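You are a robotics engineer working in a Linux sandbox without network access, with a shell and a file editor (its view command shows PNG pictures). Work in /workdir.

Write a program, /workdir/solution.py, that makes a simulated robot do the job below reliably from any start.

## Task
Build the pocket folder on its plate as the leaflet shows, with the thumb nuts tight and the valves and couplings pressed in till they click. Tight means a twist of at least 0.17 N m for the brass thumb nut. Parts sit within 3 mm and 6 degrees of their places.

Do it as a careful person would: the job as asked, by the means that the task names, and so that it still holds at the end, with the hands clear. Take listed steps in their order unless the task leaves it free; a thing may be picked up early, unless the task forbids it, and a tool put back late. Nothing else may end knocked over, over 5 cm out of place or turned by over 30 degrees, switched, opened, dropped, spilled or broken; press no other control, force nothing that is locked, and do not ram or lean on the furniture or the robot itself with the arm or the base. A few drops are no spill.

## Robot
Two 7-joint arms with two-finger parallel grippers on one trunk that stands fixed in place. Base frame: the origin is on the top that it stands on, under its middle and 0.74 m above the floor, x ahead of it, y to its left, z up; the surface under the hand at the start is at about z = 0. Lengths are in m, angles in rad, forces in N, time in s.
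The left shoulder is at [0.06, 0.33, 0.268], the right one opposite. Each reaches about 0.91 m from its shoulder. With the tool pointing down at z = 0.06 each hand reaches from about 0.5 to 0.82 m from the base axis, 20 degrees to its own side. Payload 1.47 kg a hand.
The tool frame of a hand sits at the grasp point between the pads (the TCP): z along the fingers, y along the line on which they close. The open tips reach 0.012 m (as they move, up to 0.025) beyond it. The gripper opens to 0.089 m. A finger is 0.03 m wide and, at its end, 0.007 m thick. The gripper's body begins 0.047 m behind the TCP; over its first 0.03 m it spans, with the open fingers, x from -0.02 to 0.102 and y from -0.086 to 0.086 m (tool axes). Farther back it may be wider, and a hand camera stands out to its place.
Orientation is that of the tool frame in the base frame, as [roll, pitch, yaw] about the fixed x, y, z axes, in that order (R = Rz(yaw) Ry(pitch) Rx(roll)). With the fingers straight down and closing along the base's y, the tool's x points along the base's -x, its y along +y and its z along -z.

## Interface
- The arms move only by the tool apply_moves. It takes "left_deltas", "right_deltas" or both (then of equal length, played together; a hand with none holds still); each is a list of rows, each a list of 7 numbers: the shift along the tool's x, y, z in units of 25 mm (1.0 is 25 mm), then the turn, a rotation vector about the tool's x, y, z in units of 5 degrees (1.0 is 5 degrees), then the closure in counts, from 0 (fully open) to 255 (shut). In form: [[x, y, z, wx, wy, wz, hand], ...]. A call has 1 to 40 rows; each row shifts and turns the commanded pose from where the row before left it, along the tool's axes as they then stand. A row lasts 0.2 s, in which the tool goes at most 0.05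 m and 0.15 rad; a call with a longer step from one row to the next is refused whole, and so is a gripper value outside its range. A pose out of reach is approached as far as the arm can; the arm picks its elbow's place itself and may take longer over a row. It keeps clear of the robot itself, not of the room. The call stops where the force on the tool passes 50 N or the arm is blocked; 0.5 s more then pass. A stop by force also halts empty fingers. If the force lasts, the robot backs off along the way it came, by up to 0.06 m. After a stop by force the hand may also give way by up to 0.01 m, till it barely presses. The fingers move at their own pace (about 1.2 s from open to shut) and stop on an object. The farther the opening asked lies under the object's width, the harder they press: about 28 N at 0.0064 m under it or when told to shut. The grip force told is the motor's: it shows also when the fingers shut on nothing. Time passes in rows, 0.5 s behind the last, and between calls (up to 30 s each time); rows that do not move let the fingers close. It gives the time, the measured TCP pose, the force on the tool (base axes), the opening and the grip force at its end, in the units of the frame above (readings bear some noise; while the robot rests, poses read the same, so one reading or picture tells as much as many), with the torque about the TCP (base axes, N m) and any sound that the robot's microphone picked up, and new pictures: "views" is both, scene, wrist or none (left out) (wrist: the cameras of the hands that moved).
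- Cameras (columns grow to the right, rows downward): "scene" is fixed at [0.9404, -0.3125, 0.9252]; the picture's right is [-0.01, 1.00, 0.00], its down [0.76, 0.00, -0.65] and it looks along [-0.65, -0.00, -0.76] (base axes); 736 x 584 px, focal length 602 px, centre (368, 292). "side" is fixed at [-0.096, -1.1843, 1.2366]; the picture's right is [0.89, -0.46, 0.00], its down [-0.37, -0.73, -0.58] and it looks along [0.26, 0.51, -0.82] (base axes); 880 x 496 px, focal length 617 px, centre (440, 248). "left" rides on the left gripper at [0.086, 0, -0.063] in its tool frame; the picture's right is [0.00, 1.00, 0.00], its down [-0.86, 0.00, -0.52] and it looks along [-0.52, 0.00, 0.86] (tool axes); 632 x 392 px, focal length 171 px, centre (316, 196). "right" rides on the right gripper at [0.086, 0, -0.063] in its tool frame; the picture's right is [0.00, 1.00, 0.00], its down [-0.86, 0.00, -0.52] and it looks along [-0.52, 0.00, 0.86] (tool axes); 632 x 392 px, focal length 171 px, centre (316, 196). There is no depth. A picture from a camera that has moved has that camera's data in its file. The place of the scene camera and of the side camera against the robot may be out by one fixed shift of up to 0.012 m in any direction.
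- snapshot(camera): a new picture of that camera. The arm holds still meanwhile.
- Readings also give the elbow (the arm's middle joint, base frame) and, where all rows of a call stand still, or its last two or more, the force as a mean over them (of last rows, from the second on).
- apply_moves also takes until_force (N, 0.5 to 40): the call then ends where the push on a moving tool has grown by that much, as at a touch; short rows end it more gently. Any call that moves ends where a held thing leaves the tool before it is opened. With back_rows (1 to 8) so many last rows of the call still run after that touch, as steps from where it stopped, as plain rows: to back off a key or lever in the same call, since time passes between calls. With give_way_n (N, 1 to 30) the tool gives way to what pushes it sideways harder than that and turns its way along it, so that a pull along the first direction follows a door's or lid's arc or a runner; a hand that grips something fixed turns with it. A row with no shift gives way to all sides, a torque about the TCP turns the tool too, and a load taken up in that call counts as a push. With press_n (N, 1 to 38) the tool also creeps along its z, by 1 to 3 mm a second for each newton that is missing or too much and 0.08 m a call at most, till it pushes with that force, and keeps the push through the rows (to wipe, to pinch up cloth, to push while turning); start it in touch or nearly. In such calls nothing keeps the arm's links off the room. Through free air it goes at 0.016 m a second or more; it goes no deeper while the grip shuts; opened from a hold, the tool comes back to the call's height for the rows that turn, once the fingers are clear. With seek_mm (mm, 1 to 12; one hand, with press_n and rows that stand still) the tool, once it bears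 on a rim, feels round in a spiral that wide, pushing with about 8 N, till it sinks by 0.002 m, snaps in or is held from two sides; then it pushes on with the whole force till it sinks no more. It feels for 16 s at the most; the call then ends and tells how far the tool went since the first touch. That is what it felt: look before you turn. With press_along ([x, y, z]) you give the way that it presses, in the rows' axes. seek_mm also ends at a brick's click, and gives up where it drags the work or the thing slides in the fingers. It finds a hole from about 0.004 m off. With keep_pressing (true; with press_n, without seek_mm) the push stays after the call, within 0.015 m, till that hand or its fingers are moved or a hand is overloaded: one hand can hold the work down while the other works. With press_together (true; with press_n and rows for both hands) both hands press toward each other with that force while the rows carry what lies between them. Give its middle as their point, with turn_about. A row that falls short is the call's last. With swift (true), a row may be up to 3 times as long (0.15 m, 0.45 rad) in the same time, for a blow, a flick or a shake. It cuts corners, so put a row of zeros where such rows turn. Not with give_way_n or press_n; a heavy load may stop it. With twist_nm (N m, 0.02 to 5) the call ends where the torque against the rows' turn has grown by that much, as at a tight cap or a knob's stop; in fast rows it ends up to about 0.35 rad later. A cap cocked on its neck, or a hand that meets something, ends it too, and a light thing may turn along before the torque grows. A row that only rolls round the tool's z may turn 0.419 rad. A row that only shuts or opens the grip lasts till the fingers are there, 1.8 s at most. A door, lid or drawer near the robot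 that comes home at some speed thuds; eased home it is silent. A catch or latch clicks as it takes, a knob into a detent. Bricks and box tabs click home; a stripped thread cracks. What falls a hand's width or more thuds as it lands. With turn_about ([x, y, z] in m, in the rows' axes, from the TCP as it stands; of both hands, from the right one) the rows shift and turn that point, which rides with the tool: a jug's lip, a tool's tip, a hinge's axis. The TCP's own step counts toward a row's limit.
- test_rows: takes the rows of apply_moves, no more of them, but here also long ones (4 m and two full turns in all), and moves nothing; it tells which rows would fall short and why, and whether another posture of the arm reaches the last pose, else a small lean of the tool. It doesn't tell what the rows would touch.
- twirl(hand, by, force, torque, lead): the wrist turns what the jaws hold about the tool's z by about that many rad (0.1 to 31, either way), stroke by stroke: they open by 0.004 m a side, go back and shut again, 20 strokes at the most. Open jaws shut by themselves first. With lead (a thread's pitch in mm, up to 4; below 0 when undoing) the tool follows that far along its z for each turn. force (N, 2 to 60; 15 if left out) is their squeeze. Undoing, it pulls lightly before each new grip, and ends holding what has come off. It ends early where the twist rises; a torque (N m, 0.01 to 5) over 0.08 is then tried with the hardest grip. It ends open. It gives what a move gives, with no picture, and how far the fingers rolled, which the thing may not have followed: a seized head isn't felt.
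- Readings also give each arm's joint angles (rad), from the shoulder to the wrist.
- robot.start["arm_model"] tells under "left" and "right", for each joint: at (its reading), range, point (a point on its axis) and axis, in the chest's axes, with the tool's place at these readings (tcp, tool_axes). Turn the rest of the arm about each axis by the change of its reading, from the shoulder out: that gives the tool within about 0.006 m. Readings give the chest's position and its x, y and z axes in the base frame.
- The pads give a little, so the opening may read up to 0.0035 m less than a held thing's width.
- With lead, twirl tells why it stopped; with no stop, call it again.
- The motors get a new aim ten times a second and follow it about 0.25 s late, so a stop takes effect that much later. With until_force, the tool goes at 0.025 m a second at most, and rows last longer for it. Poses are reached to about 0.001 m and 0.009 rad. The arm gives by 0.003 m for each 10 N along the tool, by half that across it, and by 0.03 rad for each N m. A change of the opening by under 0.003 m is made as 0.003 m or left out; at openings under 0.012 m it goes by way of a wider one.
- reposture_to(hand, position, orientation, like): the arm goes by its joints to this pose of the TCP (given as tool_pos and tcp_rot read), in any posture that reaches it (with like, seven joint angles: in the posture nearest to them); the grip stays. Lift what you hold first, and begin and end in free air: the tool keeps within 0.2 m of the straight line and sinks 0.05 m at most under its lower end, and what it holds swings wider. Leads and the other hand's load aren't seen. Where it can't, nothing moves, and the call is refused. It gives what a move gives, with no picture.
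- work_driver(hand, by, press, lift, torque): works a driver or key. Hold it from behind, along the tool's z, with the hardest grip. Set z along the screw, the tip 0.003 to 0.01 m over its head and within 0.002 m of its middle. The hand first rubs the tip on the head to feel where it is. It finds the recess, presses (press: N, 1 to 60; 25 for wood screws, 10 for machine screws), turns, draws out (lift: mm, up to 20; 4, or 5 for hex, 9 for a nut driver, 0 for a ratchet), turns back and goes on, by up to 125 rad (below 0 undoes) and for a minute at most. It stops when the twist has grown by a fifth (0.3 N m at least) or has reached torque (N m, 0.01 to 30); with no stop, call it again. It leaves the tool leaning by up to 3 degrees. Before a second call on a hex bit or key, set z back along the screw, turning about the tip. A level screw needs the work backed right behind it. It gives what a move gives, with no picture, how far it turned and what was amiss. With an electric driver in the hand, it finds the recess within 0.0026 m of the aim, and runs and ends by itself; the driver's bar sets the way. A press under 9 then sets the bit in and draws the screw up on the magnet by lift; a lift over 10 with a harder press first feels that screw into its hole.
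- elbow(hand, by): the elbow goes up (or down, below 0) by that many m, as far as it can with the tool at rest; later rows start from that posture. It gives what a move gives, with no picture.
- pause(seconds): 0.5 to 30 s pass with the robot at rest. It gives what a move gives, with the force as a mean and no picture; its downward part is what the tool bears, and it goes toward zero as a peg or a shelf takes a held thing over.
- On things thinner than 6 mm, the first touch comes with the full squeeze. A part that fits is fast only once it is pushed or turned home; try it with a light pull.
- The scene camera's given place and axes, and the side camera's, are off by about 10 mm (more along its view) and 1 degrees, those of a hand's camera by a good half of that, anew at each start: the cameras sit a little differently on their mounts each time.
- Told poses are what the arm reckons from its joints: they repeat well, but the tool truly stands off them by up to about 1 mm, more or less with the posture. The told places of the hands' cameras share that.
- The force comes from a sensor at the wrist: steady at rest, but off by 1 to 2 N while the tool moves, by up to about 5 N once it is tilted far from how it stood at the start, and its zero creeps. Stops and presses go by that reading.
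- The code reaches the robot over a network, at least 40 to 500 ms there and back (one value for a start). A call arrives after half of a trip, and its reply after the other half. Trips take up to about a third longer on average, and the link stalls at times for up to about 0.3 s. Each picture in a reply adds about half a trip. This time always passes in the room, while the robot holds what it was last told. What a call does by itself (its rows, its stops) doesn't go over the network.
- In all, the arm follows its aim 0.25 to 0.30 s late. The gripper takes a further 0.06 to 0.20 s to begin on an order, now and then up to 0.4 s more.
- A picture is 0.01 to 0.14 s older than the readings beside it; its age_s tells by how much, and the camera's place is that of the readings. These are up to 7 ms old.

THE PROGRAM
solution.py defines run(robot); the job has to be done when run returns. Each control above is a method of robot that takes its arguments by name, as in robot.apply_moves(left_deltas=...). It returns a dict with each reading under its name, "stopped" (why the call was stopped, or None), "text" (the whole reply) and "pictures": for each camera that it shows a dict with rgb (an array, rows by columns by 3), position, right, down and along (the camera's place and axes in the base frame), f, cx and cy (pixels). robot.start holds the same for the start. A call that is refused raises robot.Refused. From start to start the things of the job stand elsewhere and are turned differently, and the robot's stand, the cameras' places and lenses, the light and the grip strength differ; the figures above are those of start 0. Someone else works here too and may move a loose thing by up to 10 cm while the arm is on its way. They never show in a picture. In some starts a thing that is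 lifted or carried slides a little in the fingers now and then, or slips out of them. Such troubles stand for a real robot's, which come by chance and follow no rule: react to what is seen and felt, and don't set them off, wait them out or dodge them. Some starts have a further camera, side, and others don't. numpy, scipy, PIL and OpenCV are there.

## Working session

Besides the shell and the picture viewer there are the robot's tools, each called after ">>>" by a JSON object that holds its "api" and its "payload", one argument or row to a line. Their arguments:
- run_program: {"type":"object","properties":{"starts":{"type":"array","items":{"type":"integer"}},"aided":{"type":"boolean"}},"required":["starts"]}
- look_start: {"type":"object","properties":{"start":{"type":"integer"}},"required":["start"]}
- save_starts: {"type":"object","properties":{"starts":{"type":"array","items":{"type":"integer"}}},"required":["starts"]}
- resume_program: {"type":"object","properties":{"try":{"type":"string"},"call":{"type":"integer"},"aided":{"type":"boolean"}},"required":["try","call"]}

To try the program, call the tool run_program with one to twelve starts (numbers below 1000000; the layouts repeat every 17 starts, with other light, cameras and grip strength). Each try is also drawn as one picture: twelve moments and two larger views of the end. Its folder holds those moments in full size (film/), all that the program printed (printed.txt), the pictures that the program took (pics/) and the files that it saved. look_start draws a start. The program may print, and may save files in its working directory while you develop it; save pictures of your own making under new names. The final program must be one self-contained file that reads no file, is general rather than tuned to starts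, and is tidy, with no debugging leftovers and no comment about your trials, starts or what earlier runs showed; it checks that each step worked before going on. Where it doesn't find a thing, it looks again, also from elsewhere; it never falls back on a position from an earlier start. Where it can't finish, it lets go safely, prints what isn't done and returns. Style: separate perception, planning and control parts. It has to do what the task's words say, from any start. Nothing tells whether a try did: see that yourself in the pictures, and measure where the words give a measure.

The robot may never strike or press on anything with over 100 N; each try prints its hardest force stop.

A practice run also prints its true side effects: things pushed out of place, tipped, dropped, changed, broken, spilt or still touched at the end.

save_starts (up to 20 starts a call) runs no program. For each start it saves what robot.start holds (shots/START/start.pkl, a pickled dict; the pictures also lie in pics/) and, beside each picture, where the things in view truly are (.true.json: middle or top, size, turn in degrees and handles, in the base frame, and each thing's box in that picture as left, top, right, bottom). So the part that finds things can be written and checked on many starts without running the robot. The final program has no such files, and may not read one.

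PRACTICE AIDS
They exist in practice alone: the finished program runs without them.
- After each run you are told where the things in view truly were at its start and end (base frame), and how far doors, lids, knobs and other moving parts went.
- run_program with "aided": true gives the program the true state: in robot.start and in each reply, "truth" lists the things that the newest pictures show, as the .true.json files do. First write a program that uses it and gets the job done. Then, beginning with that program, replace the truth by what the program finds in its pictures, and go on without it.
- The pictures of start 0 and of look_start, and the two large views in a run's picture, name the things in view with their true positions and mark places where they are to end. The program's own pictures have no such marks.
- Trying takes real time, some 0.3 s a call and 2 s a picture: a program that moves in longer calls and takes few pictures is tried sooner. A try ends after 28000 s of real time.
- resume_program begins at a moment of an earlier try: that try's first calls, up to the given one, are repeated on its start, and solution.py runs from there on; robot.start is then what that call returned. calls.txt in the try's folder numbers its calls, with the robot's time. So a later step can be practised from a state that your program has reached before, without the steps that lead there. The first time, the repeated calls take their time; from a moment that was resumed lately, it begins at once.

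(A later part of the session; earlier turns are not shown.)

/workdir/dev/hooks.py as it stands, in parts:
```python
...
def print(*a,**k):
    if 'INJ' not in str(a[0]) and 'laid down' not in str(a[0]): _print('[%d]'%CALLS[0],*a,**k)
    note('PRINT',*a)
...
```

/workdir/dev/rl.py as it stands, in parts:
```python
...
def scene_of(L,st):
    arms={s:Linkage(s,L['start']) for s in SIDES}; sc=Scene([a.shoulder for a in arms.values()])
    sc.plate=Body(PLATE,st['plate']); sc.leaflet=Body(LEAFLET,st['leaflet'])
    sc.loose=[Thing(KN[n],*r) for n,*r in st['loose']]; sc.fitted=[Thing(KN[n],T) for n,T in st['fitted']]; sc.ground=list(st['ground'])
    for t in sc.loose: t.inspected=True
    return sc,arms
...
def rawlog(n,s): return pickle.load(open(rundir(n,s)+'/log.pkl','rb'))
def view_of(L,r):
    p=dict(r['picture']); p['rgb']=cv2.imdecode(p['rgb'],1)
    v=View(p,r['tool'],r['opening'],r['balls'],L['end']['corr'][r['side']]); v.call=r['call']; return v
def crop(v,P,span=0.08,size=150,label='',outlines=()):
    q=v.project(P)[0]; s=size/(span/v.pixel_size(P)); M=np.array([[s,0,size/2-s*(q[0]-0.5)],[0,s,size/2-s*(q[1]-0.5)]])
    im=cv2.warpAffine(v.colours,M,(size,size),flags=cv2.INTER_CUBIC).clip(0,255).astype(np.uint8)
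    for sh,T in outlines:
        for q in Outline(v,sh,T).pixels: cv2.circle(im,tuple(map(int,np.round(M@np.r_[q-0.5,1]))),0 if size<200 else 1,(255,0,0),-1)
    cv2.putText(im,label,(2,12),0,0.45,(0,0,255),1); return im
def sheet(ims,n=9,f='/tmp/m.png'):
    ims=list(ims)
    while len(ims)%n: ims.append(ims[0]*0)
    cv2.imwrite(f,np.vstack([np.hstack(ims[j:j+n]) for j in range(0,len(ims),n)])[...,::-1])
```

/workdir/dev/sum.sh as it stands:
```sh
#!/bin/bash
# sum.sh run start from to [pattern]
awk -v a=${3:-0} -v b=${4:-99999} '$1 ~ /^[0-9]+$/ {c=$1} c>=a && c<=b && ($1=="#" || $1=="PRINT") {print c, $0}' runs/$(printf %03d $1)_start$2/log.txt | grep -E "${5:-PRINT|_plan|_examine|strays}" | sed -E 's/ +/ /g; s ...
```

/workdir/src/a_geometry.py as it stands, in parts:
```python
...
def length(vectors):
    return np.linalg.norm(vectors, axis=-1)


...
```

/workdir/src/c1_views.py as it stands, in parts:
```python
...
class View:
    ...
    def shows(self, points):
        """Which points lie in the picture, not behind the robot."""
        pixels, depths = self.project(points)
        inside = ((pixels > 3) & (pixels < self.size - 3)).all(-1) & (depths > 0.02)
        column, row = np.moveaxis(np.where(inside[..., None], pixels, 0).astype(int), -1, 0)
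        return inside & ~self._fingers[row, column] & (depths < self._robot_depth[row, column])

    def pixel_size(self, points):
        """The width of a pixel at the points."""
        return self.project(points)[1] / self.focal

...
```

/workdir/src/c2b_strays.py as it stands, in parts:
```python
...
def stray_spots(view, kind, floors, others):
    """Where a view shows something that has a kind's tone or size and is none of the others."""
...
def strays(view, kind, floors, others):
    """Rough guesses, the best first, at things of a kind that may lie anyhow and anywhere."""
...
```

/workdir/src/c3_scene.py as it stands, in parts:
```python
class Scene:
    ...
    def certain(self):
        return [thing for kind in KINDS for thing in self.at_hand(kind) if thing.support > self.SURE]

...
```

```bash
cd /workdir; cat > /tmp/a.py <<'E'
exec(open('/workdir/dev/rl.py').read())
L=rawlog(48,176)
ims=[]
for i in (153,154):
    r=L['views'][i]; v=view_of(L,r)
    P=np.array([0.3279,0.8276,0.0134])
    ims.append(crop(v,P,0.16,330,str(r['call'])))
L=rawlog(48,179)
print([(i,r['call'],r['tag']) for i,r in enumerate(L['views']) if 940<r['call']<1010])
for i,r in enumerate(L['views']):
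    if 975<r['call']<990:
        v=view_of(L,r); ims.append(crop(v,np.array([0.545,0.356,0.011]),0.3,330,str(r['call'])))
sheet(ims,4)
E
OMP_NUM_THREADS=1 python /tmp/a.py; W=170 dev/sum.sh 48 179 900 1300 | head -40
```

```text
[(212, 943, 'look<look_at<_views_round'), (213, 948, 'look<look_at<_views_round'), (214, 951, 'look<look_at<_views_round'), (215, 955, 'look<look_at<_examine'), (216, 958, 'look<look_at<_examine'), (217, 961, 'look<look_at<_examine'), (218, 967, 'look<look_at<_examine'), (219, 970, 'look<look_at<_examine'), (220, 973, 'look<look_at<_examine'), (221, 981, '_go_to<_take<fit'), (222, 987, 'look<look_at<_examine'), (223, 990, 'look<look_at<_examine'), (224, 993, 'look<look_at<_examine'), (225, 996, 'look<look_at<_views_round'), (226, 999, 'look<look_at<_examine'), (227, 1002, 'look<look_at<_examine'), (228, 1005, 'look<look_at<_examine'), (229, 1008, 'look<look_at<_views_round')]
902 _examine guess [-.342 .205 .017] ev .53 -> ev .11 [-.329 .196 .04] down [-.41 .91 -.05] floor 1.6 cpu 7.4
916 strays .67@[.07 .98] .44@[.07 .94] .35@[.1 .91] cpu 1.8
916 _examine guess [.071 .98 .014] ev .67 -> None
926 _examine guess [.47 .226 .019] ev .38 -> ev .28 [.476 .22 .03] down [.01 .95 .32] floor 12.2 cpu 5.3
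935 _examine guess [.337 .153 .035] ev .42 -> ev .25 [.347 .165 .044] down [-.1 -.9 .42] floor 20.4 cpu 5.2
943 strays .57@[-.1 .02] .40@[-.16 -.02] cpu 1.7
943 _examine guess [-.097 .019 .017] ev .57 -> None
948 strays .49@[.85 -.34] .40@[.85 -.39] cpu 1.9
951 strays .84@[.06 -.65] .36@[.17 -.03] cpu 2.1
951 _examine guess [.061 -.647 .008] ev .84 -> None
961 _examine guess [.385 .295 .014] ev .37 -> ev .36 [.393 .294 .03] down [.23 .96 .16] floor -.3 cpu 4.4
973 _examine guess [.415 -.1 .019] ev .45 -> ev .48 [.421 -.1 .041] down [.44 -.89 -.04] floor 1.0 cpu 5.2
973 _plan RELAY down [1. -. -.] manifold left c3.3 tilt0 op12 at [.421 -.1 .041] cpu 4.2
981 PRINT manifold: it lies otherwise than it seemed
993 _examine guess [.39 -.099 .041] ev .48 -> ev .43 [.415 -.081 .049] down [.12 .91 .4] floor 23.4 cpu 5.3
996 strays .45@[.26 -.1] cpu 2.6
1005 _examine guess [.258 -.1 .013] ev .45 -> ev .28 [.273 -.094 .039] down [-.02 .89 .46] floor 19.3 cpu 4.4
1008 strays .44@[.41 -.2] .41@[.26 -.1] cpu 2.4
1017 _examine guess [.413 -.203 .013] ev .44 -> ev .17 [.409 -.196 .03] down [.02 1. -.06] floor 13.3 cpu 4.5
1020 strays .44@[.33 -.22] cpu 2.5
1026 strays .79@[-.15 .1] .47@[.35 .17] .44@[.36 .03] .44@[.32 .16] cpu 2.0
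1038 _examine guess [-.155 .099 .016] ev .79 -> ev .23 [-.139 .084 .029] down [.1 .91 -.41] floor 4.5 cpu 11.2
1057 _examine guess [.355 .171 .031] ev .47 -> ev .04 [.35 .162 .054] down [.39 -.81 .44] floor 13.7 cpu 8.2
1064 strays .45@[-.16 .] .41@[.08 .03] cpu 2.7
1068 strays .40@[.4 -.08] .39@[.79 -.11] cpu 1.7
1078 _examine guess [.356 .029 .043] ev .44 -> ev .40 [.361 .038 .052] down [-.4 .89 .22] floor 13.1 cpu 5.5
1087 _examine guess [.329 -.22 .011] ev .44 -> ev .16 [.33 -.213 .036] down [-.09 .99 .12] floor 14.3 cpu 4.4
1090 strays .37@[.28 -.07] cpu 2.4
1094 strays .52@[.23 -.08] .39@[.42 -.2] cpu 2.4
1103 _examine guess [.233 -.08 .008] ev .52 -> ev .27 [.255 -.099 .025] down [-.01 .94 .33] floor 6.9 cpu 4.7
1106 strays .77@[.05 -.67] .59@[.03 -.71] cpu 2.4
1106 _examine guess [.047 -.675 .016] ev .77 -> None
1106 _examine guess [.026 -.713 .009] ev .59 -> None
1109 strays .76@[.36 -.6] .60@[.4 -.6] .47@[.33 -.22] .38@[.48 -.6] cpu 2.0
1119 _examine guess [.361 -.605 .007] ev .76 -> ev .35 [.391 -.601 .015] down [. -1. .01] floor -.4 cpu 4.5
1130 _examine guess [.404 -.602 .022] ev .60 -> ev .38 [.414 -.613 .025] down [-.08 -.99 -.08] floor 4.9 cpu 4.8
1139 _examine guess [.4 -.084 .015] ev .40 -> ev .31 [.402 -.094 .041] down [-.31 -.87 .38] floor 5.0 cpu 4.6
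1144 strays .38@[.41 .28] cpu 1.8
1148 strays .69@[.28 .28] .51@[.37 .28] .36@[-.11 .1] cpu 2.3
1158 _examine guess [.276 .28 .018] ev .69 -> ev .26 [.271 .285 .048] down [-.26 .91 .31] floor 14.9 cpu 5.4
```

View /tmp/m.png

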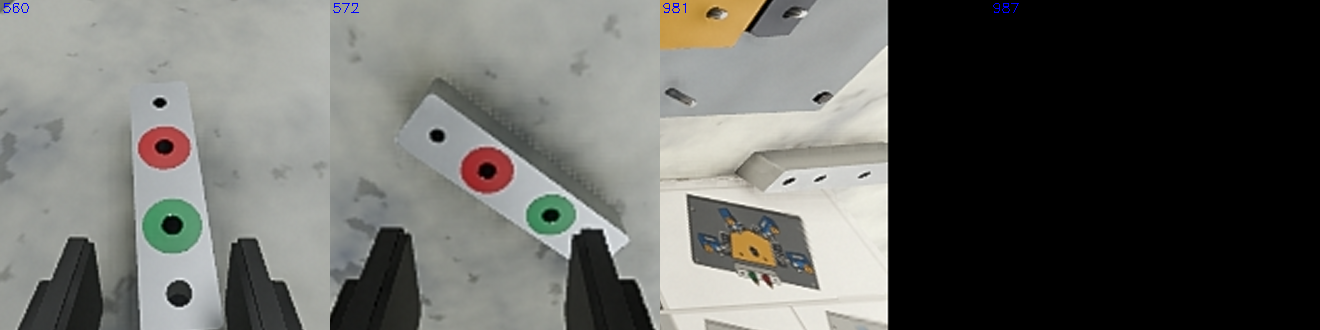

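```bash
cd /workdir; cat src/c2b_strays.py src/c3_scene.py
```

```text
ANYHOW = np.array([10 * MM, 10 * MM, 6 * MM, 12 * DEG, 12 * DEG, 20 * DEG])


def slabs_of(floors):
    """The flat main bodies of the things on which a part may come to lie."""
    return Boxes.joined([floor.boxes[:1] for floor in floors])


def floor_at(floors, point):
    """The height of the slab or the table under a point."""
    slabs = slabs_of(floors)
    levels = point * (1, 1, 0) + slabs.poses[:, :3, 3] * Z
    return slabs.tops()[slabs.distances(levels).diagonal() == 0].max(initial=0)


def nearby(bodies, kind, spot):
    return [body for body in bodies if body.boxes.distances(spot[None]).min() < 0.06 + kind.shape.radius]


def stray_spots(view, kind, floors, others):
    """Where a view shows something that has a kind's tone or size and is none of the others."""
    grid = TableGrid(2 * MM, 20 * MM)
    colours, known = view.from_above(grid)
    hulls = [carry(body.pose, hull) for body in others for hull in body.shape.hulls[body in floors:]]
    explained = view.covered(hulls, grid.points)
    ground = is_bare(colours) \
        | view.covered([carry(floor.pose, floor.shape.hulls[0]) for floor in floors], grid.points)
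    known &= cv2.blur((ground & known).astype(np.float32), (75, 75)) \
        > 0.3 * cv2.blur(known.astype(np.float32), (75, 75))
    spots = [patches(colours, known, grid, TONES[tone], explained) for tone in kind.tones]
    if kind is NUT:
        brass = [carry(floor.pose, floor.shape.hulls[0]) for floor in floors if floor.shape is TEMPLATE.shape]
        spots.append(patches(colours, known, grid, HOLE_TONE, explained | ~view.covered(brass, grid.points)))
    if kind is MANIFOLD:
        spots.append(outline_spots(view, kind, grid.points[::2, ::2][(known > explained)[::2, ::2]]))
    return np.vstack([each[(view.pixel_size(each) < 2.2 * MM) & (view.slant(each) < 56 * DEG)][:10]
                      for each in spots])


def outline_spots(view, kind, points, count=4):
    """The points round which the edges of a long box show best; its colour tells nothing."""
    points = points[(view.pixel_size(points) < 2.2 * MM) & (view.slant(points) < 56 * DEG)].astype(float)
    poses = [planar(0, 0, yaw, -0.015) @ turn(X, 90 * DEG) @ shift((0, 15 * MM, -11 * MM))
             for yaw in np.arange(0, 180, 6) * DEG]
    scores = np.full(len(points), -1.0)
    cells = np.round(points[:, :2] / 0.12) @ (1, 100)
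    for cell in np.unique(cells):
        middle = points[cells == cell].mean(0)
        scores[cells == cell] = search(view, kind.shape, shift(middle) @ poses,
                                       points[cells == cell] - middle, 2).max(0)
    spots = []
    while len(spots) < count and scores.max(initial=0) > 0.27:
        spots.append(points[scores.argmax()])
        scores[length(points - spots[-1]) < kind.shape.radius] = -1
    return np.reshape(spots, (-1, 3))


def strays(view, kind, floors, others):
    """Rough guesses, the best first, at things of a kind that may lie anyhow and anywhere."""
    found = []
    for spot, down in itertools.product(stray_spots(view, kind, floors, others), kind.likely_faces):
        near = nearby(others, kind, spot)
        for pose in guesses(view, kind, spot, down, floor_at(floors, spot), 0.45 * kind.shape.radius)[:2]:
            pose = fit([view], kind.shape, pose, ANYHOW)
            outline = Outline(view, kind.shape, pose, near)
            evidence = (outline.evidence() + outline.weakest_half()) / 2
            if evidence > 0.7 * kind.chance and outline.share > 0.3:
                found.append(Thing(kind, pose, evidence))
    kept = []
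    for thing in sorted(found, key=lambda thing: -thing.evidence):
        if all(length(thing.middle - other.middle) > 0.6 * kind.shape.radius for other in kept):
            kept.append(thing)
    return kept


def coloured_share(views, kind, pose, others):
    """How much of the rim of a thing's main body shows in the thing's tone."""
    corners = kind.shape.hulls[kind.shape.boxes.halves.prod(1).argmax()]
    rim = carry(pose, corners + 2 * MM * unit(corners.mean(0) - corners))
    strength, _, least = TONES[kind.tones[0]]
    coloured = []
    for view in views:
        hidden = np.any([~view.shows(rim)] + [other.hides(view.eye, rim) for other in others], 0)
        coloured.extend(strength(*view.colours_at(rim)[~hidden].T) > max(least, 0.06))
    return np.mean(coloured or 0)


def borne_out(views, kind, pose, others):
    """A thing at a pose, with the evidence and the support that the views give it together."""
    outlines = [Outline(view, kind.shape, pose, others) for view in views]
    weights = np.array([outline.weights.sum() + 1e-6 for outline in outlines])
    evidence = np.average([outline.evidence() for outline in outlines], weights=weights)
    if kind in (CYLINDER, NUT, *COUPLINGS):
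        evidence += 0.4 * (coloured_share(views, kind, pose, others) - 0.58)
    return Thing(kind, pose, evidence, min(view.pixel_size(place_of(pose)) for view in views),
                 weights.sum() * (evidence - 0.7 * kind.chance))


def tempered(views, thing, others):
    """A thing's evidence, lessened where it is mostly hidden or only one side of it is borne out."""
    outlines = [Outline(view, thing.shape, thing.pose, others) for view in views]
    share, weakest = np.mean([(outline.share, outline.weakest_half()) for outline in outlines], 0)
    return min(thing.evidence, weakest + 0.35) * min(1, share / 0.6)


def is_sunk(shape, pose, floors, depth):
    """Whether a shape would reach so deep into the table or a slab."""
    corners, slabs = carry(pose, shape.corners) + depth * Z, slabs_of(floors)
    cores = Boxes(slabs.poses, slabs.halves - (depth, depth, 0))
    return corners[:, 2].min() < 0 or cores.distances(corners).min() == 0


def meeting_point(eyes, points):
    """The point nearest to the lines from the eyes through the points, or else near the points."""
    across = [np.eye(3) - 0.99 * np.outer(ray, ray) for ray in unit(np.subtract(points, eyes))]
    return np.linalg.solve(sum(across), sum(a @ point for a, point in zip(across, points)))


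def free_guesses(views, kind, spot):
    """Poses of a thing near a spot that is turned in any way, the likeliest first."""
    centred = shift(-kind.shape.middle)
    turnings = np.array([turn(Z, yaw) @ turn_onto(down, -Z) for down in kind.slants()
                         for yaw in yaws_of(kind, down, 10 * DEG)])
    scores, places = 0, []
    for view in views:
        shifts, level = search_steps(view, kind, spot, 8 * MM + 0.25 * kind.shape.radius)
        found = search(view, kind.shape, shift(spot) @ turnings @ centred, shifts, level)
        scores = scores + found.max(1)
        places.append(spot + shifts[found.argmax(1)])
    while scores.max() > 0:
        best = scores.argmax()
        yield shift(meeting_point([view.eye for view in views], [each[best] for each in places])) \
            @ turnings[best] @ centred
        scores[(turnings * turnings[best]).sum((1, 2)) > 2 + 2 * np.cos(16 * DEG)] = -np.inf


def settled(thing, floors):
    """A thing's pose if it lay flat on its lowest face, and on a slab or the table."""
    face = max(thing.kind.faces, key=lambda face: face @ thing.down)
    pose = shift(thing.middle) @ turn_onto(thing.pose[:3, :3] @ face, -Z) @ shift(-thing.middle) @ thing.pose
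    return raised(pose, floor_at(floors, thing.middle) - Body(thing.shape, pose).floor)


def unspun(kind, pose):
    """The same pose of a round thing, spun about its axis till its x points down."""
    return pose @ turn(Z, heading(-pose[2, :2])) if kind.is_round else pose


def examine(views, kind, spot, floors, others):
    """The thing of a kind that views from several sides bear out best near a spot, or None."""
    def refined(pose, freedom=ANYHOW, reaches=(4, 2.5, 1.5), near=nearby(others, kind, spot)):
        return borne_out(views, kind, unspun(kind, fit(views, kind.shape, pose, freedom, reaches=reaches,
                                                       others=near)), near)

    def best(things):
        return sorted((thing for thing in things if not is_sunk(kind.shape, thing.pose, floors, 4 * MM)
                       and solids.distances(thing.middle[None]).min() > 2 * MM),
                      key=lambda thing: -thing.support)

    solids = Boxes.joined([body.boxes for body in others if kind in PLUGS or body.shape is not PLATE])
    poses = (pose for pose in free_guesses(views, kind, spot)
             if not is_sunk(kind.shape, pose, floors, 8 * MM))
    rough = best(refined(pose, reaches=(6, 3), near=()) for pose in itertools.islice(poses, 24))
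    if kind is NUT and rough:
        x, y, _ = rough[0].middle
        rolled = (planar(x, y, yaw, floor_at(floors, rough[0].middle)) @ kind.resting(X)
                  for yaw in np.arange(0, 360, 20) * DEG)
        rough = best(rough + [refined(pose, reaches=(6, 3), near=()) for pose in rolled])
    poses = [thing.pose for thing in rough[:5]]
    centre = shift(kind.anchor * Z if kind in PLUGS else kind.shape.middle)
    poses += [pose @ centre @ turn(axis, np.pi) @ inverse(centre) for pose in poses[:1] for axis in (X, Y, Z)]
    for thing in best(map(refined, poses))[:1]:
        flat = settled(thing, floors)
        flat = refined(flat, lying_play(kind, flat))
        if flat.support > 0.9 * thing.support:
            thing = flat
        elif thing.floor > floor_at(floors, thing.middle) + 2 * MM:
            thing.evidence -= 0.05
        thing.pose = by_its_marks(views, kind, thing.pose, nearby(others, kind, spot))
        thing.evidence = tempered(views, thing, nearby(others, kind, spot))
        return thing
    return None


class Scene:
    """What is known of the table: the fixtures, the loose parts and the fitted ones."""

    SURE = 6
    HALF_TABLE = (0.42, 0.68)

    def __init__(self, feet):
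        self.feet = [Body(FOOT, planar(x, y, 0)) for x, y, _ in feet]
        self.feet.append(Body(MAST_FOOT, np.eye(4)))
        self.plate = self.leaflet = None
        self.loose, self.fitted, self.suspects = [], [], []
        self.ground = [place_of(foot.pose)[:2] for foot in self.feet]
        self.grid = TableGrid(0.04, 0.007)
        self.unseen = np.ones(self.grid.points.shape[:2], bool)

    @property
    def fixtures(self):
        return self.feet + [body for body in (self.plate, self.leaflet) if body] + self.fitted

    @property
    def floors(self):
        """What a fallen part may lie on; a fitted part counts once no loose one can be taken for it."""
        sought = [kind.tones for kind in KINDS if self.wanted(kind)]
        return [self.plate] + self.sure(RACK) + [
            thing for thing in self.fitted
            if thing.kind in (TEMPLATE, MANIFOLD) or not (thing.kind.is_round or thing.kind.tones in sought)]

    def bodies(self, but=None):
        return [body for body in self.fixtures + self.loose if body is not but]

    def obstacles(self, but=None):
        room = [Body(SURROUNDINGS, self.plate.pose)] if self.plate else []
        return Boxes.joined([body.boxes for body in self.bodies(but) + self.suspects + room])

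    def wanted(self, kind):
        return kind.count - sum(thing.kind is kind for thing in self.fitted)

    def at_hand(self, kind):
        """The loose things of a kind that are best borne out, no more than there can be."""
        things = [thing for thing in self.loose if thing.kind is kind]
        return sorted(things, key=lambda thing: -thing.support)[:self.wanted(kind)]

    def is_sure(self, thing):
        """Whether a thing is borne out well; a plug must have been seen from close by."""
        if thing.kind in PLUGS:
            return thing.inspected and thing.support > 5 * self.SURE
        return thing.support > self.SURE

    def sure(self, kind):
        return [thing for thing in self.at_hand(kind) if self.is_sure(thing)]

    def certain(self):
        return [thing for kind in KINDS for thing in self.at_hand(kind) if thing.support > self.SURE]

    def forget(self, thing):
        self.loose = [other for other in self.loose if other is not thing]

    def adopt(self, thing):
        """Takes in a thing that is known for certain, in place of what seemed to lie there."""
        core = lambda body: carry(body.pose, body.kind.core)
        self.loose = [other for other in self.loose if thing.boxes.distances(core(other)).min() > 0
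                      and other.boxes.distances(core(thing)).min() > 0] + [thing]
        thing.inspected, thing.support = True, max(thing.support, 10 * self.SURE)

    def observe(self, view, around=None, reach=0.16):
        """Brings the loose things up to date with a view, or with its part round a point."""
        low, high = (TableGrid.LOW, TableGrid.HIGH) if around is None \
            else (around[:2] - reach, around[:2] + reach)
        amiss = [thing for thing in self.loose if not thing.lies_as_usual]
        found = detect(view, self.fixtures + amiss, low, high)
        for old in list(self.loose):
            if old in amiss or not ((old.middle[:2] > low).all() and (old.middle[:2] < high).all()):
                continue
            new = next((new for new in found if new.kind is old.kind
                        and length(new.anchor - old.anchor) < 15 * MM), None)
            if new:
                found.remove(new)
                self._merge(old, new)
            else:
                self._check(view, old)
        for new in found:
            rivals = [old for old in self.loose
                      if covers(view.eye, old, new) or covers(view.eye, new, old)]
            if all(new.support > old.support for old in rivals):
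                self.loose = [old for old in self.loose if old not in rivals] + [new]
        solid = Boxes.joined([thing.boxes for thing in self.loose if thing.support > 10 * self.SURE])
        self.loose = [thing for thing in self.loose if thing.support > 5 * self.SURE
                      or thing.boxes.gaps(solid, MM).min() > -MM]
        self.ground += [thing.middle[:2] for thing in self.loose if thing.support > 3 * self.SURE]
        if around is None:
            self._note_seen(view)

    def confirm(self, view, thing):
        """Measures a thing anew in a close view; tells whether it shows where it should."""
        self.observe(view, thing.middle)
        if thing not in self.loose:
            return False
        others = self.bodies(but=thing)
        evidence, pose = best_fit(view, thing.shape, [thing.pose], others=others,
                                  freedom=lying_play(thing.kind, thing.pose))
        if evidence < thing.kind.chance * (1 if thing.lies_as_usual else 0.75):
            self.forget(thing)
            return False
        thing.pose = by_its_marks([view], thing.kind, pose, others, margin=0.1)
        thing.pixel = min(thing.pixel, view.pixel_size(thing.middle))
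        return True

    @staticmethod
    def _merge(old, new):
        moved = length(new.anchor - old.anchor) > 3 * new.pixel + 2 * MM
        sharper = new.pixel < 1.2 * old.pixel if new.inspected == old.inspected else new.inspected
        if sharper or (moved and new.support > 2 * Scene.SURE):
            old.pose, old.evidence, old.pixel = new.pose, new.evidence, new.pixel
            old.inspected = new.inspected or (old.inspected and not moved)
        old.support += new.support

    def _check(self, view, old):
        """Looks whether a thing is still there, and forgets it if it plainly isn't."""
        others = self.bodies(but=old)
        outline = Outline(view, old.shape, old.pose, others)
        pixel = view.pixel_size(old.middle)
        if outline.share < 0.7 or pixel > max(1.6 * MM, old.pixel) \
                or view.slant(old.middle) > 52 * DEG:
            return
        new = recognise(view, old.kind, [old.pose], old.kind.tones, others)
        if new:
            self._merge(old, new)
        elif outline.evidence() < 0.4 * old.kind.chance and pixel < max(1.2 * old.pixel, 1.25 * MM) \
                or pixel < 0.6 * old.pixel:
            self.loose.remove(old)
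        else:
            old.support = old.support / 2 - 2
            if old.support < 0:
                self.loose.remove(old)

    def is_open_table(self, point):
        """Whether a point lies within the arms' reach and clear of the robot's own feet."""
        gaps = Boxes.joined([foot.boxes for foot in self.feet]).distances(point[None])
        return gaps.min() > 0.015 and min(length(point - foot.middle) for foot in self.feet) < 0.72

    def forget_seen(self):
        self.unseen[:] = True

    def _note_seen(self, view):
        points = self.grid.points.reshape(-1, 3).astype(float)
        seen = view.shows(points) & (view.pixel_size(points) < 1.8 * MM) \
            & (view.slant(points) < 52 * DEG)
        for body in self.feet + [self.leaflet]:
            seen &= ~body.hides(view.eye, points)
        self.unseen &= ~seen.reshape(self.unseen.shape)

    def next_spot(self, centre, radius, side_sign):
        """Where most of the table round a centre is still unseen, or None."""
        points = self.grid.points
        away = length(points[..., :2] - centre[:2])
        behind = carry(inverse(self.leaflet.pose), points)
        on_table = (np.abs(carry(inverse(self.plate.pose), points))[..., :2] < self.HALF_TABLE).all(-1)
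        likely = on_table * np.exp(-(away / radius) ** 2) \
            * ((behind[..., 0] < 0) | (np.abs(behind[..., 1]) > 0.22))
        gain = ndimage.gaussian_filter(likely * self.unseen, 2.5, mode="constant") * self.unseen
        if gain.max() < 0.02:
            return None
        gain[points[..., 1] * side_sign < -0.1] *= 0.3
        spot = points.reshape(-1, 3)[gain.argmax()].astype(float)
        self.unseen &= length(points - spot) > 0.09
        return spot

    def free_spots(self, but=None):
        """Places on the table with the free room round each."""
        points = self.grid.points.reshape(-1, 3).astype(float)
        ground = np.vstack(self.ground + [carry(self.plate.pose, PLATE.corners)[:, :2]])
        points = points[Delaunay(ground).find_simplex(points[:, :2]) >= 0]
        return points * (1, 1, 0), self.obstacles(but).distances(points).min(0)
```

```bash
cd /workdir; W=170 dev/sum.sh 48 176 150 600 "PRINT|_plan|_examine" | head -50;  W=170 dev/sum.sh 48 179 600 900 "PRINT|_plan|_examine" | head -30
```

```text
161 PRINT long bar: INJP
173 _examine guess [.265 .235 .028] ev .49 -> ev .12 [.286 .229 .033] down [.06 -1. .] floor 16.4 cpu 6.2
176 _examine guess [.145 .338 .009] ev .40 -> None
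188 _examine guess [.293 .354 .029] ev .73 -> ev .37 [.299 .359 .035] down [.05 -.95 -.3] floor 15.8 cpu 6.1
197 _examine guess [.181 .289 .013] ev .60 -> ev .16 [.159 .28 .051] down [.04 -.99 .11] floor 36.2 cpu 7.2
209 _examine guess [.363 .124 .014] ev .64 -> ev .35 [.36 .125 .026] down [.31 -.94 -.16] floor -3.3 cpu 10.1
222 _examine guess [.288 .474 .011] ev .72 -> ev .28 [.287 .476 .028] down [. -1. -.] floor 14.0 cpu 9.9
228 _examine guess [.184 .427 .01] ev .63 -> ev .48 [.186 .426 .028] down [. 1. -.02] floor 13.7 cpu 7.0
237 _examine guess [.306 .311 .043] ev .35 -> ev .36 [.326 .336 .033] down [.16 .93 .33] floor 15.2 cpu 6.0
255 _examine guess [.388 .124 .014] ev .66 -> ev .27 [.407 .109 .024] down [-.07 .87 -.49] floor 1.3 cpu 10.5
268 _examine guess [.427 .126 .01] ev .64 -> ev .23 [.415 .12 .027] down [-.02 -.94 -.34] floor 8.8 cpu 10.2
285 _examine guess [-.115 .026 .013] ev .63 -> ev .31 [-.097 .016 .011] down [-.02 -1. .] floor -3.8 cpu 7.1
308 _examine guess [.043 -.159 .018] ev .53 -> ev .12 [.041 -.152 .013] down [-. . -1.] floor -.0 cpu 6.4
308 _examine guess [.165 -.418 .022] ev .47 -> None
325 _examine guess [.468 .211 .012] ev .51 -> ev .40 [.48 .215 .044] down [.4 .82 -.41] floor 7.9 cpu 10.1
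340 _examine guess [-.06 1.004 .02] ev .46 -> ev .26 [-.055 .992 .056] down [.74 -.67 -.05] floor 13.1 cpu 8.3
358 _examine guess [.471 .457 .019] ev .44 -> ev .37 [.488 .436 .017] down [-.09 .99 .08] floor -.8 cpu 5.9
358 _plan RELAY down [-. -. -1.] long bar left c5.1 tilt52 op12 at [.186 .426 .028]
363 PRINT long bar: it doesn't lie where it was seen
378 _examine guess [.293 .355 .03] ev .68 -> ev .36 [.311 .35 .036] down [-.16 -.99 .01] floor 15.0 cpu 5.8
390 _examine guess [.335 .349 .031] ev .36 -> ev .27 [.339 .34 .032] down [.03 .86 .51] floor 19.1 cpu 5.7
399 _examine guess [.182 .296 .014] ev .63 -> ev .24 [.159 .301 .042] down [.06 -.99 .13] floor 26.7 cpu 6.8
413 _examine guess [.223 .477 .011] ev .55 -> ev .30 [.225 .484 .014] down [-. 1. .] floor .0 cpu 10.4
422 _examine guess [.321 .481 .015] ev .52 -> ev .42 [.314 .503 .019] down [-. .93 .36] floor 5.0 cpu 7.2
434 _examine guess [.415 -.009 .011] ev .59 -> ev .24 [.401 .004 .026] down [.01 -.91 -.4] floor 7.4 cpu 10.3
447 _examine guess [.184 .425 .014] ev .39 -> ev .46 [.187 .429 .028] down [-. -1. -.] floor 14.0 cpu 9.4
456 _examine guess [.412 .052 .013] ev .45 -> ev .33 [.396 .031 .019] down [.02 -.87 -.49] floor -1.2 cpu 10.3
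474 _examine guess [.321 .826 .018] ev .73 -> ev .47 [.327 .826 .013] down [-. -. 1.] floor -.2 cpu 5.5
484 _examine guess [.182 .273 .012] ev .67 -> ev .27 [.159 .285 .03] down [.05 -.99 .13] floor 15.2 cpu 7.0
493 _examine guess [.182 .223 .013] ev .66 -> ev .25 [.185 .221 .028] down [. -1. -.01] floor 13.9 cpu 9.3
502 _examine guess [.308 .312 .043] ev .35 -> ev .39 [.305 .339 .028] down [-.08 .91 .4] floor 13.3 cpu 6.0
519 _examine guess [.468 .372 .011] ev .51 -> ev .38 [.488 .366 .02] down [.24 .96 .15] floor -3.4 cpu 10.1
532 _examine guess [.504 -.03 .012] ev .54 -> ev .42 [.504 -.021 .019] down [-.02 .72 .69] floor 5.8 cpu 10.0
546 _examine guess [.397 .376 .027] ev .50 -> ev .23 [.381 .361 .033] down [.01 .91 -.41] floor 14.1 cpu 5.8
555 _examine guess [.395 .03 .031] ev .45 -> ev .29 [.399 .01 .037] down [-.03 .99 -.17] floor 19.7 cpu 5.5
555 _plan RELAY down [-.9 -.1 -.5] long bar left c5.8 tilt60 op12 at [.327 .826 .013]
566 PRINT long bar: the fingers shut to 30.1 mm, not 28.0 mm
578 _examine guess [.328 .828 .013] ev .47 -> ev .65 [.327 .828 .01] down [-.02 .04 1.] floor -3.6 cpu 9.7
578 _plan RELAY down [-. . 1.] long bar left c1.2 tilt0 op12 at [.327 .828 .01] cpu 1.7
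587 PRINT long bar: the fingers shut to 30.1 mm, not 28.0 mm
597 _examine guess [.326 .828 .01] ev .65 -> ev .65 [.326 .828 .012] down [. -. 1.] floor -1.5 cpu 10.1
597 _plan RELAY down [. -. 1.] long bar left c1.3 tilt-0 op12 at [.326 .828 .012] cpu 1.6
611 PRINT short bar: it has been laid down and must be looked at anew
620 _examine guess [.44 .437 .014] ev .00 -> ev .73 [.44 .446 .014] down [-. . -1.] floor .1 cpu 6.0
620 _plan short bar left c1.3 tilt0 op12 at [.44 .446 .014]
634 PRINT short bar: INJP
637 _examine guess [.042 -.682 .014] ev .60 -> None
647 _examine guess [.279 .009 .029] ev .70 -> ev .71 [.279 .008 .028] down [. . -1.] floor 14.3 cpu 7.2
647 _plan short bar left c1.2 tilt0 op12 at [.279 .008 .028]
665 _plan manifold left c0.8 tilt-0 op12 at [.334 .58 .011]
676 PRINT manifold: INJ
688 _examine guess [.465 .425 .011] ev .94 -> ev .89 [.465 .425 .011] down [. . -1.] floor .1 cpu 4.8
688 _plan manifold left c0.5 tilt0 op12 at [.465 .425 .011]
699 PRINT manifold: INJ
712 _examine guess [.53 .304 .011] ev .91 -> ev .62 [.529 .304 .011] down [. . 1.] floor -.2 cpu 5.0
712 _plan SHOVE manifold left c3.1 tilt0 op0 at [.529 .304 .011] cpu 9.2
733 _examine guess [.536 .351 .01] ev .87 -> ev .64 [.534 .351 .011] down [-. -. 1.] floor -.1 cpu 4.7
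733 _plan SHOVE manifold left c1.4 tilt0 op0 at [.534 .351 .011] cpu 10.2
753 _examine guess [.543 .353 .009] ev .83 -> ev .62 [.542 .354 .011] down [-. -. 1.] floor -.3 cpu 4.7
763 _examine guess [.542 .354 .011] ev .62 -> ev .68 [.542 .353 .011] down [-. . 1.] floor -.3 cpu 4.6
763 _plan SHOVE manifold left c1.4 tilt0 op0 at [.542 .353 .011] cpu 53.7
783 _examine guess [.544 .356 .011] ev .86 -> ev .47 [.545 .356 .011] down [. . 1.] floor -.3 cpu 4.5
795 _examine guess [.41 .279 .02] ev .45 -> ev .37 [.411 .277 .046] down [-.5 .68 .54] floor -.4 cpu 5.4
804 _examine guess [.354 .28 .016] ev .45 -> ev .35 [.346 .293 .023] down [.02 .93 .36] floor 3.8 cpu 5.5
829 _examine guess [.307 -.258 .008] ev .48 -> ev .32 [.319 -.254 .022] down [-.07 .82 -.56] floor -.3 cpu 4.6
838 _examine guess [.401 -.177 .032] ev .47 -> ev .19 [.398 -.192 .015] down [. 1. .01] floor -.1 cpu 5.1
850 _examine guess [.311 .281 .017] ev .44 -> ev .37 [.294 .301 .02] down [-. -.97 -.24] floor 3.2 cpu 5.5
877 _examine guess [.484 -.206 .04] ev .48 -> ev .42 [.484 -.203 .028] down [.01 .92 .39] floor 9.1 cpu 5.2
888 _examine guess [.281 .285 .014] ev .43 -> ev .33 [.274 .284 .035] down [-.21 -.82 .53] floor 4.6 cpu 5.3
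```

```bash
cd /workdir; W=170 dev/sum.sh 48 170 0 9999 "PRINT|_plan|_examine" | awk '{ if ($2=="_examine") { if (match($0,/-> ev \.[4-9]/)) print } else print }' | head -70
```

```text
73 _plan template left c1.1 tilt-0 op12 at [.391 .018 .012]
87 PRINT template: INJ
103 _examine guess [.404 -.058 .012] ev .76 -> ev .48 [.397 -.051 .018] down [-.01 .09 -1.] floor .1 cpu 7.9
235 _plan template left c1.0 tilt5 op12 at [.397 -.051 .018]
269 PRINT template: it doesn't show in its place
280 _examine guess [.344 -.3 .026] ev .00 -> ev .89 [.363 -.304 .033] down [.01 .09 -1.] floor 14.6 cpu 7.8
280 _plan template left c1.1 tilt5 op12 at [.363 -.304 .033]
295 PRINT template: INJ
311 _examine guess [.333 -.307 .032] ev .80 -> ev .86 [.334 -.307 .03] down [-.05 .02 -1.] floor 14.3 cpu 7.9
311 _plan template left c1.1 tilt1 op12 at [.334 -.307 .03]
333 _plan long bar left c1.1 tilt0 op12 at [.224 -.016 .013]
344 PRINT long bar: INJ
359 _examine guess [.276 -.184 .028] ev .71 -> ev .73 [.277 -.183 .028] down [. . -1.] floor 14.0 cpu 5.9
359 _plan long bar left c1.1 tilt0 op12 at [.277 -.183 .028]
376 PRINT long bar: INJP
607 _examine guess [.473 -.393 .013] ev .44 -> ev .41 [.489 -.416 .009] down [.08 -.93 .36] floor -3.6 cpu 5.8
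607 _plan long bar left c2.0 tilt-0 op12 at [.065 -.149 .013]
1325 PRINT STOP b3 no long bar was found that can be taken
1325 _plan short bar left c2.2 tilt0 op12 at [.254 .105 .013]
1347 _plan short bar right c5.8 tilt30 op12 at [.118 .013 .013]
1389 _plan manifold right c0.9 tilt-0 op12 at [.429 .192 .011]
1403 PRINT manifold: INJP
1415 _examine guess [.315 -.326 .034] ev .86 -> ev .79 [.316 -.325 .036] down [.1 -1. -.01] floor 15.3 cpu 4.8
1415 _plan RELAY down [1. -. -.] manifold left c5.6 tilt22 op12 at [.316 -.325 .036] cpu 4.1
1426 PRINT manifold: the left hand met something on its way
1440 _examine guess [.316 -.325 .036] ev .79 -> ev .83 [.316 -.326 .036] down [.09 -1. -.01] floor 15.3 cpu 5.1
1440 _plan RELAY down [1. -. -.] manifold left c3.7 tilt-22 op12 at [.316 -.326 .036] cpu 4.2
1460 PRINT manifold: it has been laid down and must be looked at anew
1470 _examine guess [.39 .126 .062] ev .00 -> ev .59 [.391 .126 .062] down [1. . .] floor -.5 cpu 8.8
1470 _plan RELAY down [-. -. -1.] manifold right c3.7 tilt60 op12 at [.391 .126 .062]
1492 _plan manifold right c0.4 tilt0 op12 at [.42 .12 .011]
1512 PRINT fitted 5, clock 3562 cpu 830 real 3781 views 321
```

View /workdir/runs/048_start170/film.png

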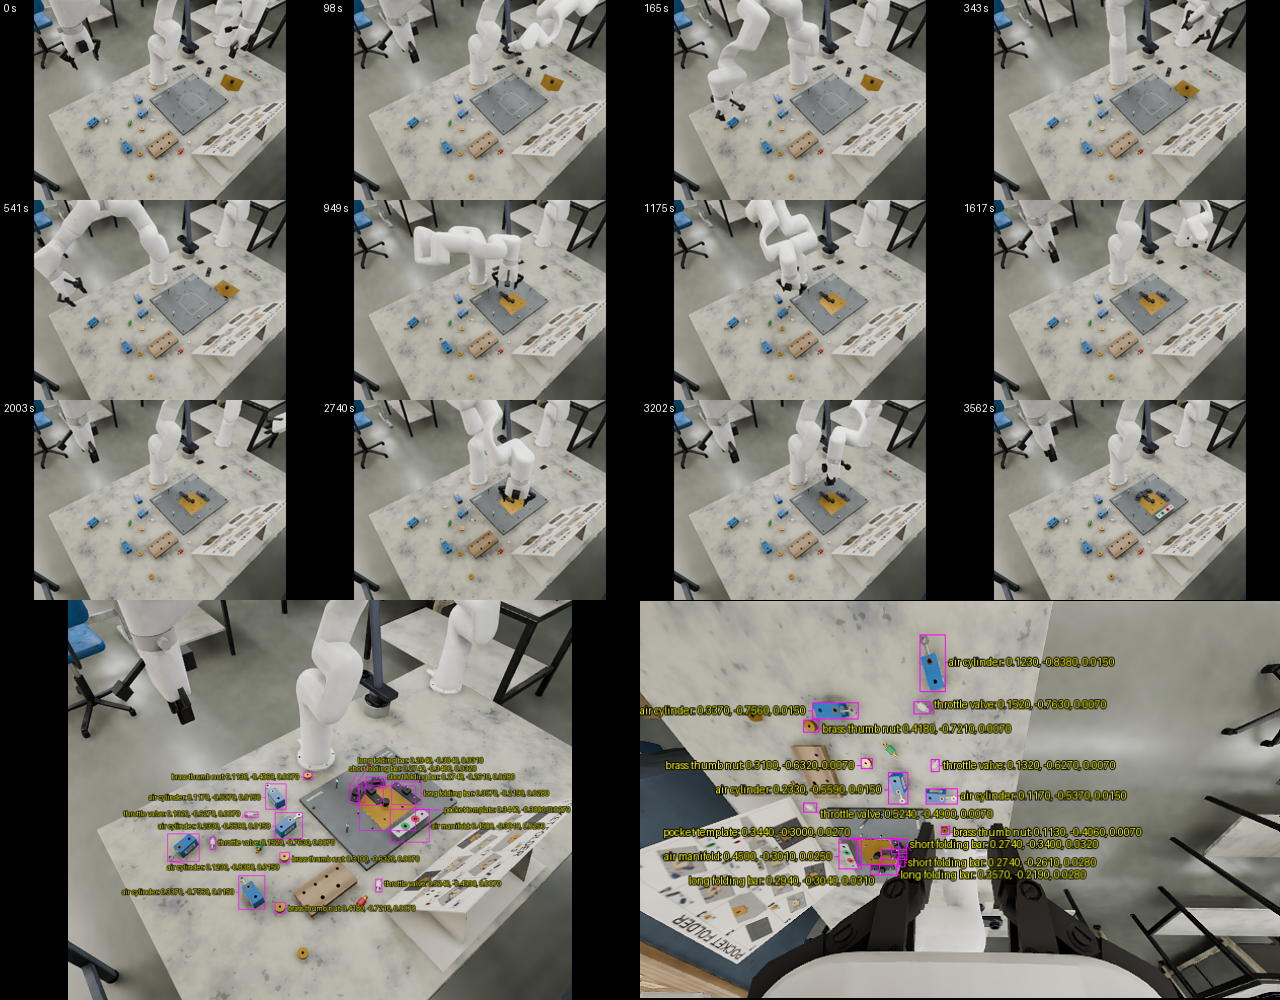

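```bash
cd /workdir; W=170 dev/sum.sh 48 170 376 440 | head -12; cat > /tmp/a.py <<'E'
exec(open('/workdir/dev/rl.py').read())
L=rawlog(48,170)
ims=[]
P=np.array([0.294,-0.304,0.031])
for i,r in enumerate(L['views']):
    if 376<r['call']<1325 and '_views_round' in r['tag']:
        v=view_of(L,r)
        if v.shows(P[None])[0] and v.pixel_size(P)<1.6*MM and len(ims)<4:
            ims.append(crop(v,P,0.2,330,str(r['call'])))
            sc,arms=scene_of(L,r['state'])
            known=[t for t in sc.certain()]
            sp=stray_spots(v,LONG_BAR,sc.floors,sc.fixtures+known)
            print(i,r['call'],np.round(sp,3).tolist(),[(np.round(g.middle,3),round(g.evidence,2)) for g in strays(v,LONG_BAR,sc.floors,sc.fixtures+known)])
            print([(t.kind.name,np.round(t.middle,3),round(t.support),round(t.evidence,2)) for t in sc.loose if length(t.middle-P)<0.1])
sheet(ims,4)
E
OMP_NUM_THREADS=1 python /tmp/a.py
```

```text
376 PRINT long bar: INJP
384 strays .61@[.3 -.31] .42@[.2 -.18] .39@[.34 -.34] cpu 3.9
393 _examine guess [.295 -.306 .032] ev .61 -> ev .22 [.311 -.313 .043] down [-.01 .71 .7] floor 29.8 cpu 5.5
396 strays .63@[.29 -.3] cpu 2.0
405 _examine guess [.344 -.338 .047] ev .39 -> ev .39 [.356 -.346 .025] down [-.03 -.93 .38] floor 14.4 cpu 11.8
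415 _examine guess [.203 -.181 .021] ev .42 -> ev .16 [.192 -.179 .031] down [.03 .66 .75] floor 17.9 cpu 5.9
418 strays cpu 1.6
422 strays .51@[.18 -.37] .49@[.17 -.43] cpu 1.6
434 _examine guess [.178 -.369 .017] ev .51 -> ev .33 [.161 -.347 .027] down [.01 -1. .02] floor 12.5 cpu 5.9
73 384 [[0.322, -0.306, 0.02], [0.428, -0.514, 0.02], [0.428, -0.244, 0.02], [0.404, -0.224, 0.02], [0.148, -0.318, 0.02], [0.218, -0.206, 0.02], [0.43, -0.346, 0.02]] [(array([ 0.295, -0.306,  0.032]), np.float64(0.61)), (array([ 0.203, -0.181,  0.021]), np.float64(0.42)), (array([ 0.344, -0.338,  0.047]), np.float64(0.39))]
[]
77 396 [[0.302, -0.306, 0.02], [0.188, -0.388, 0.02], [0.432, -0.352, 0.02]] [(array([ 0.294, -0.304,  0.031]), np.float64(0.63))]
[]
85 422 [[0.252, -0.308, 0.02], [0.164, -0.45, 0.02], [0.166, -0.38, 0.02]] [(array([ 0.178, -0.369,  0.017]), np.float64(0.51)), (array([ 0.172, -0.429,  0.021]), np.float64(0.49))]
[]
92 447 [[0.2, -0.492, 0.02], [0.444, -0.494, 0.02], [0.256, -0.494, 0.02], [0.356, -0.496, 0.02], [0.39, -0.722, 0.02]] [(array([ 0.226, -0.475,  0.01 ]), np.float64(0.58)), (array([ 0.421, -0.479,  0.014]), np.float64(0.57)), (array([ 0.341, -0.479,  0.016]), np.float64(0.57)), (array([ 0.24 , -0.506,  0.014]), np.float64(0.36))]
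[]
```

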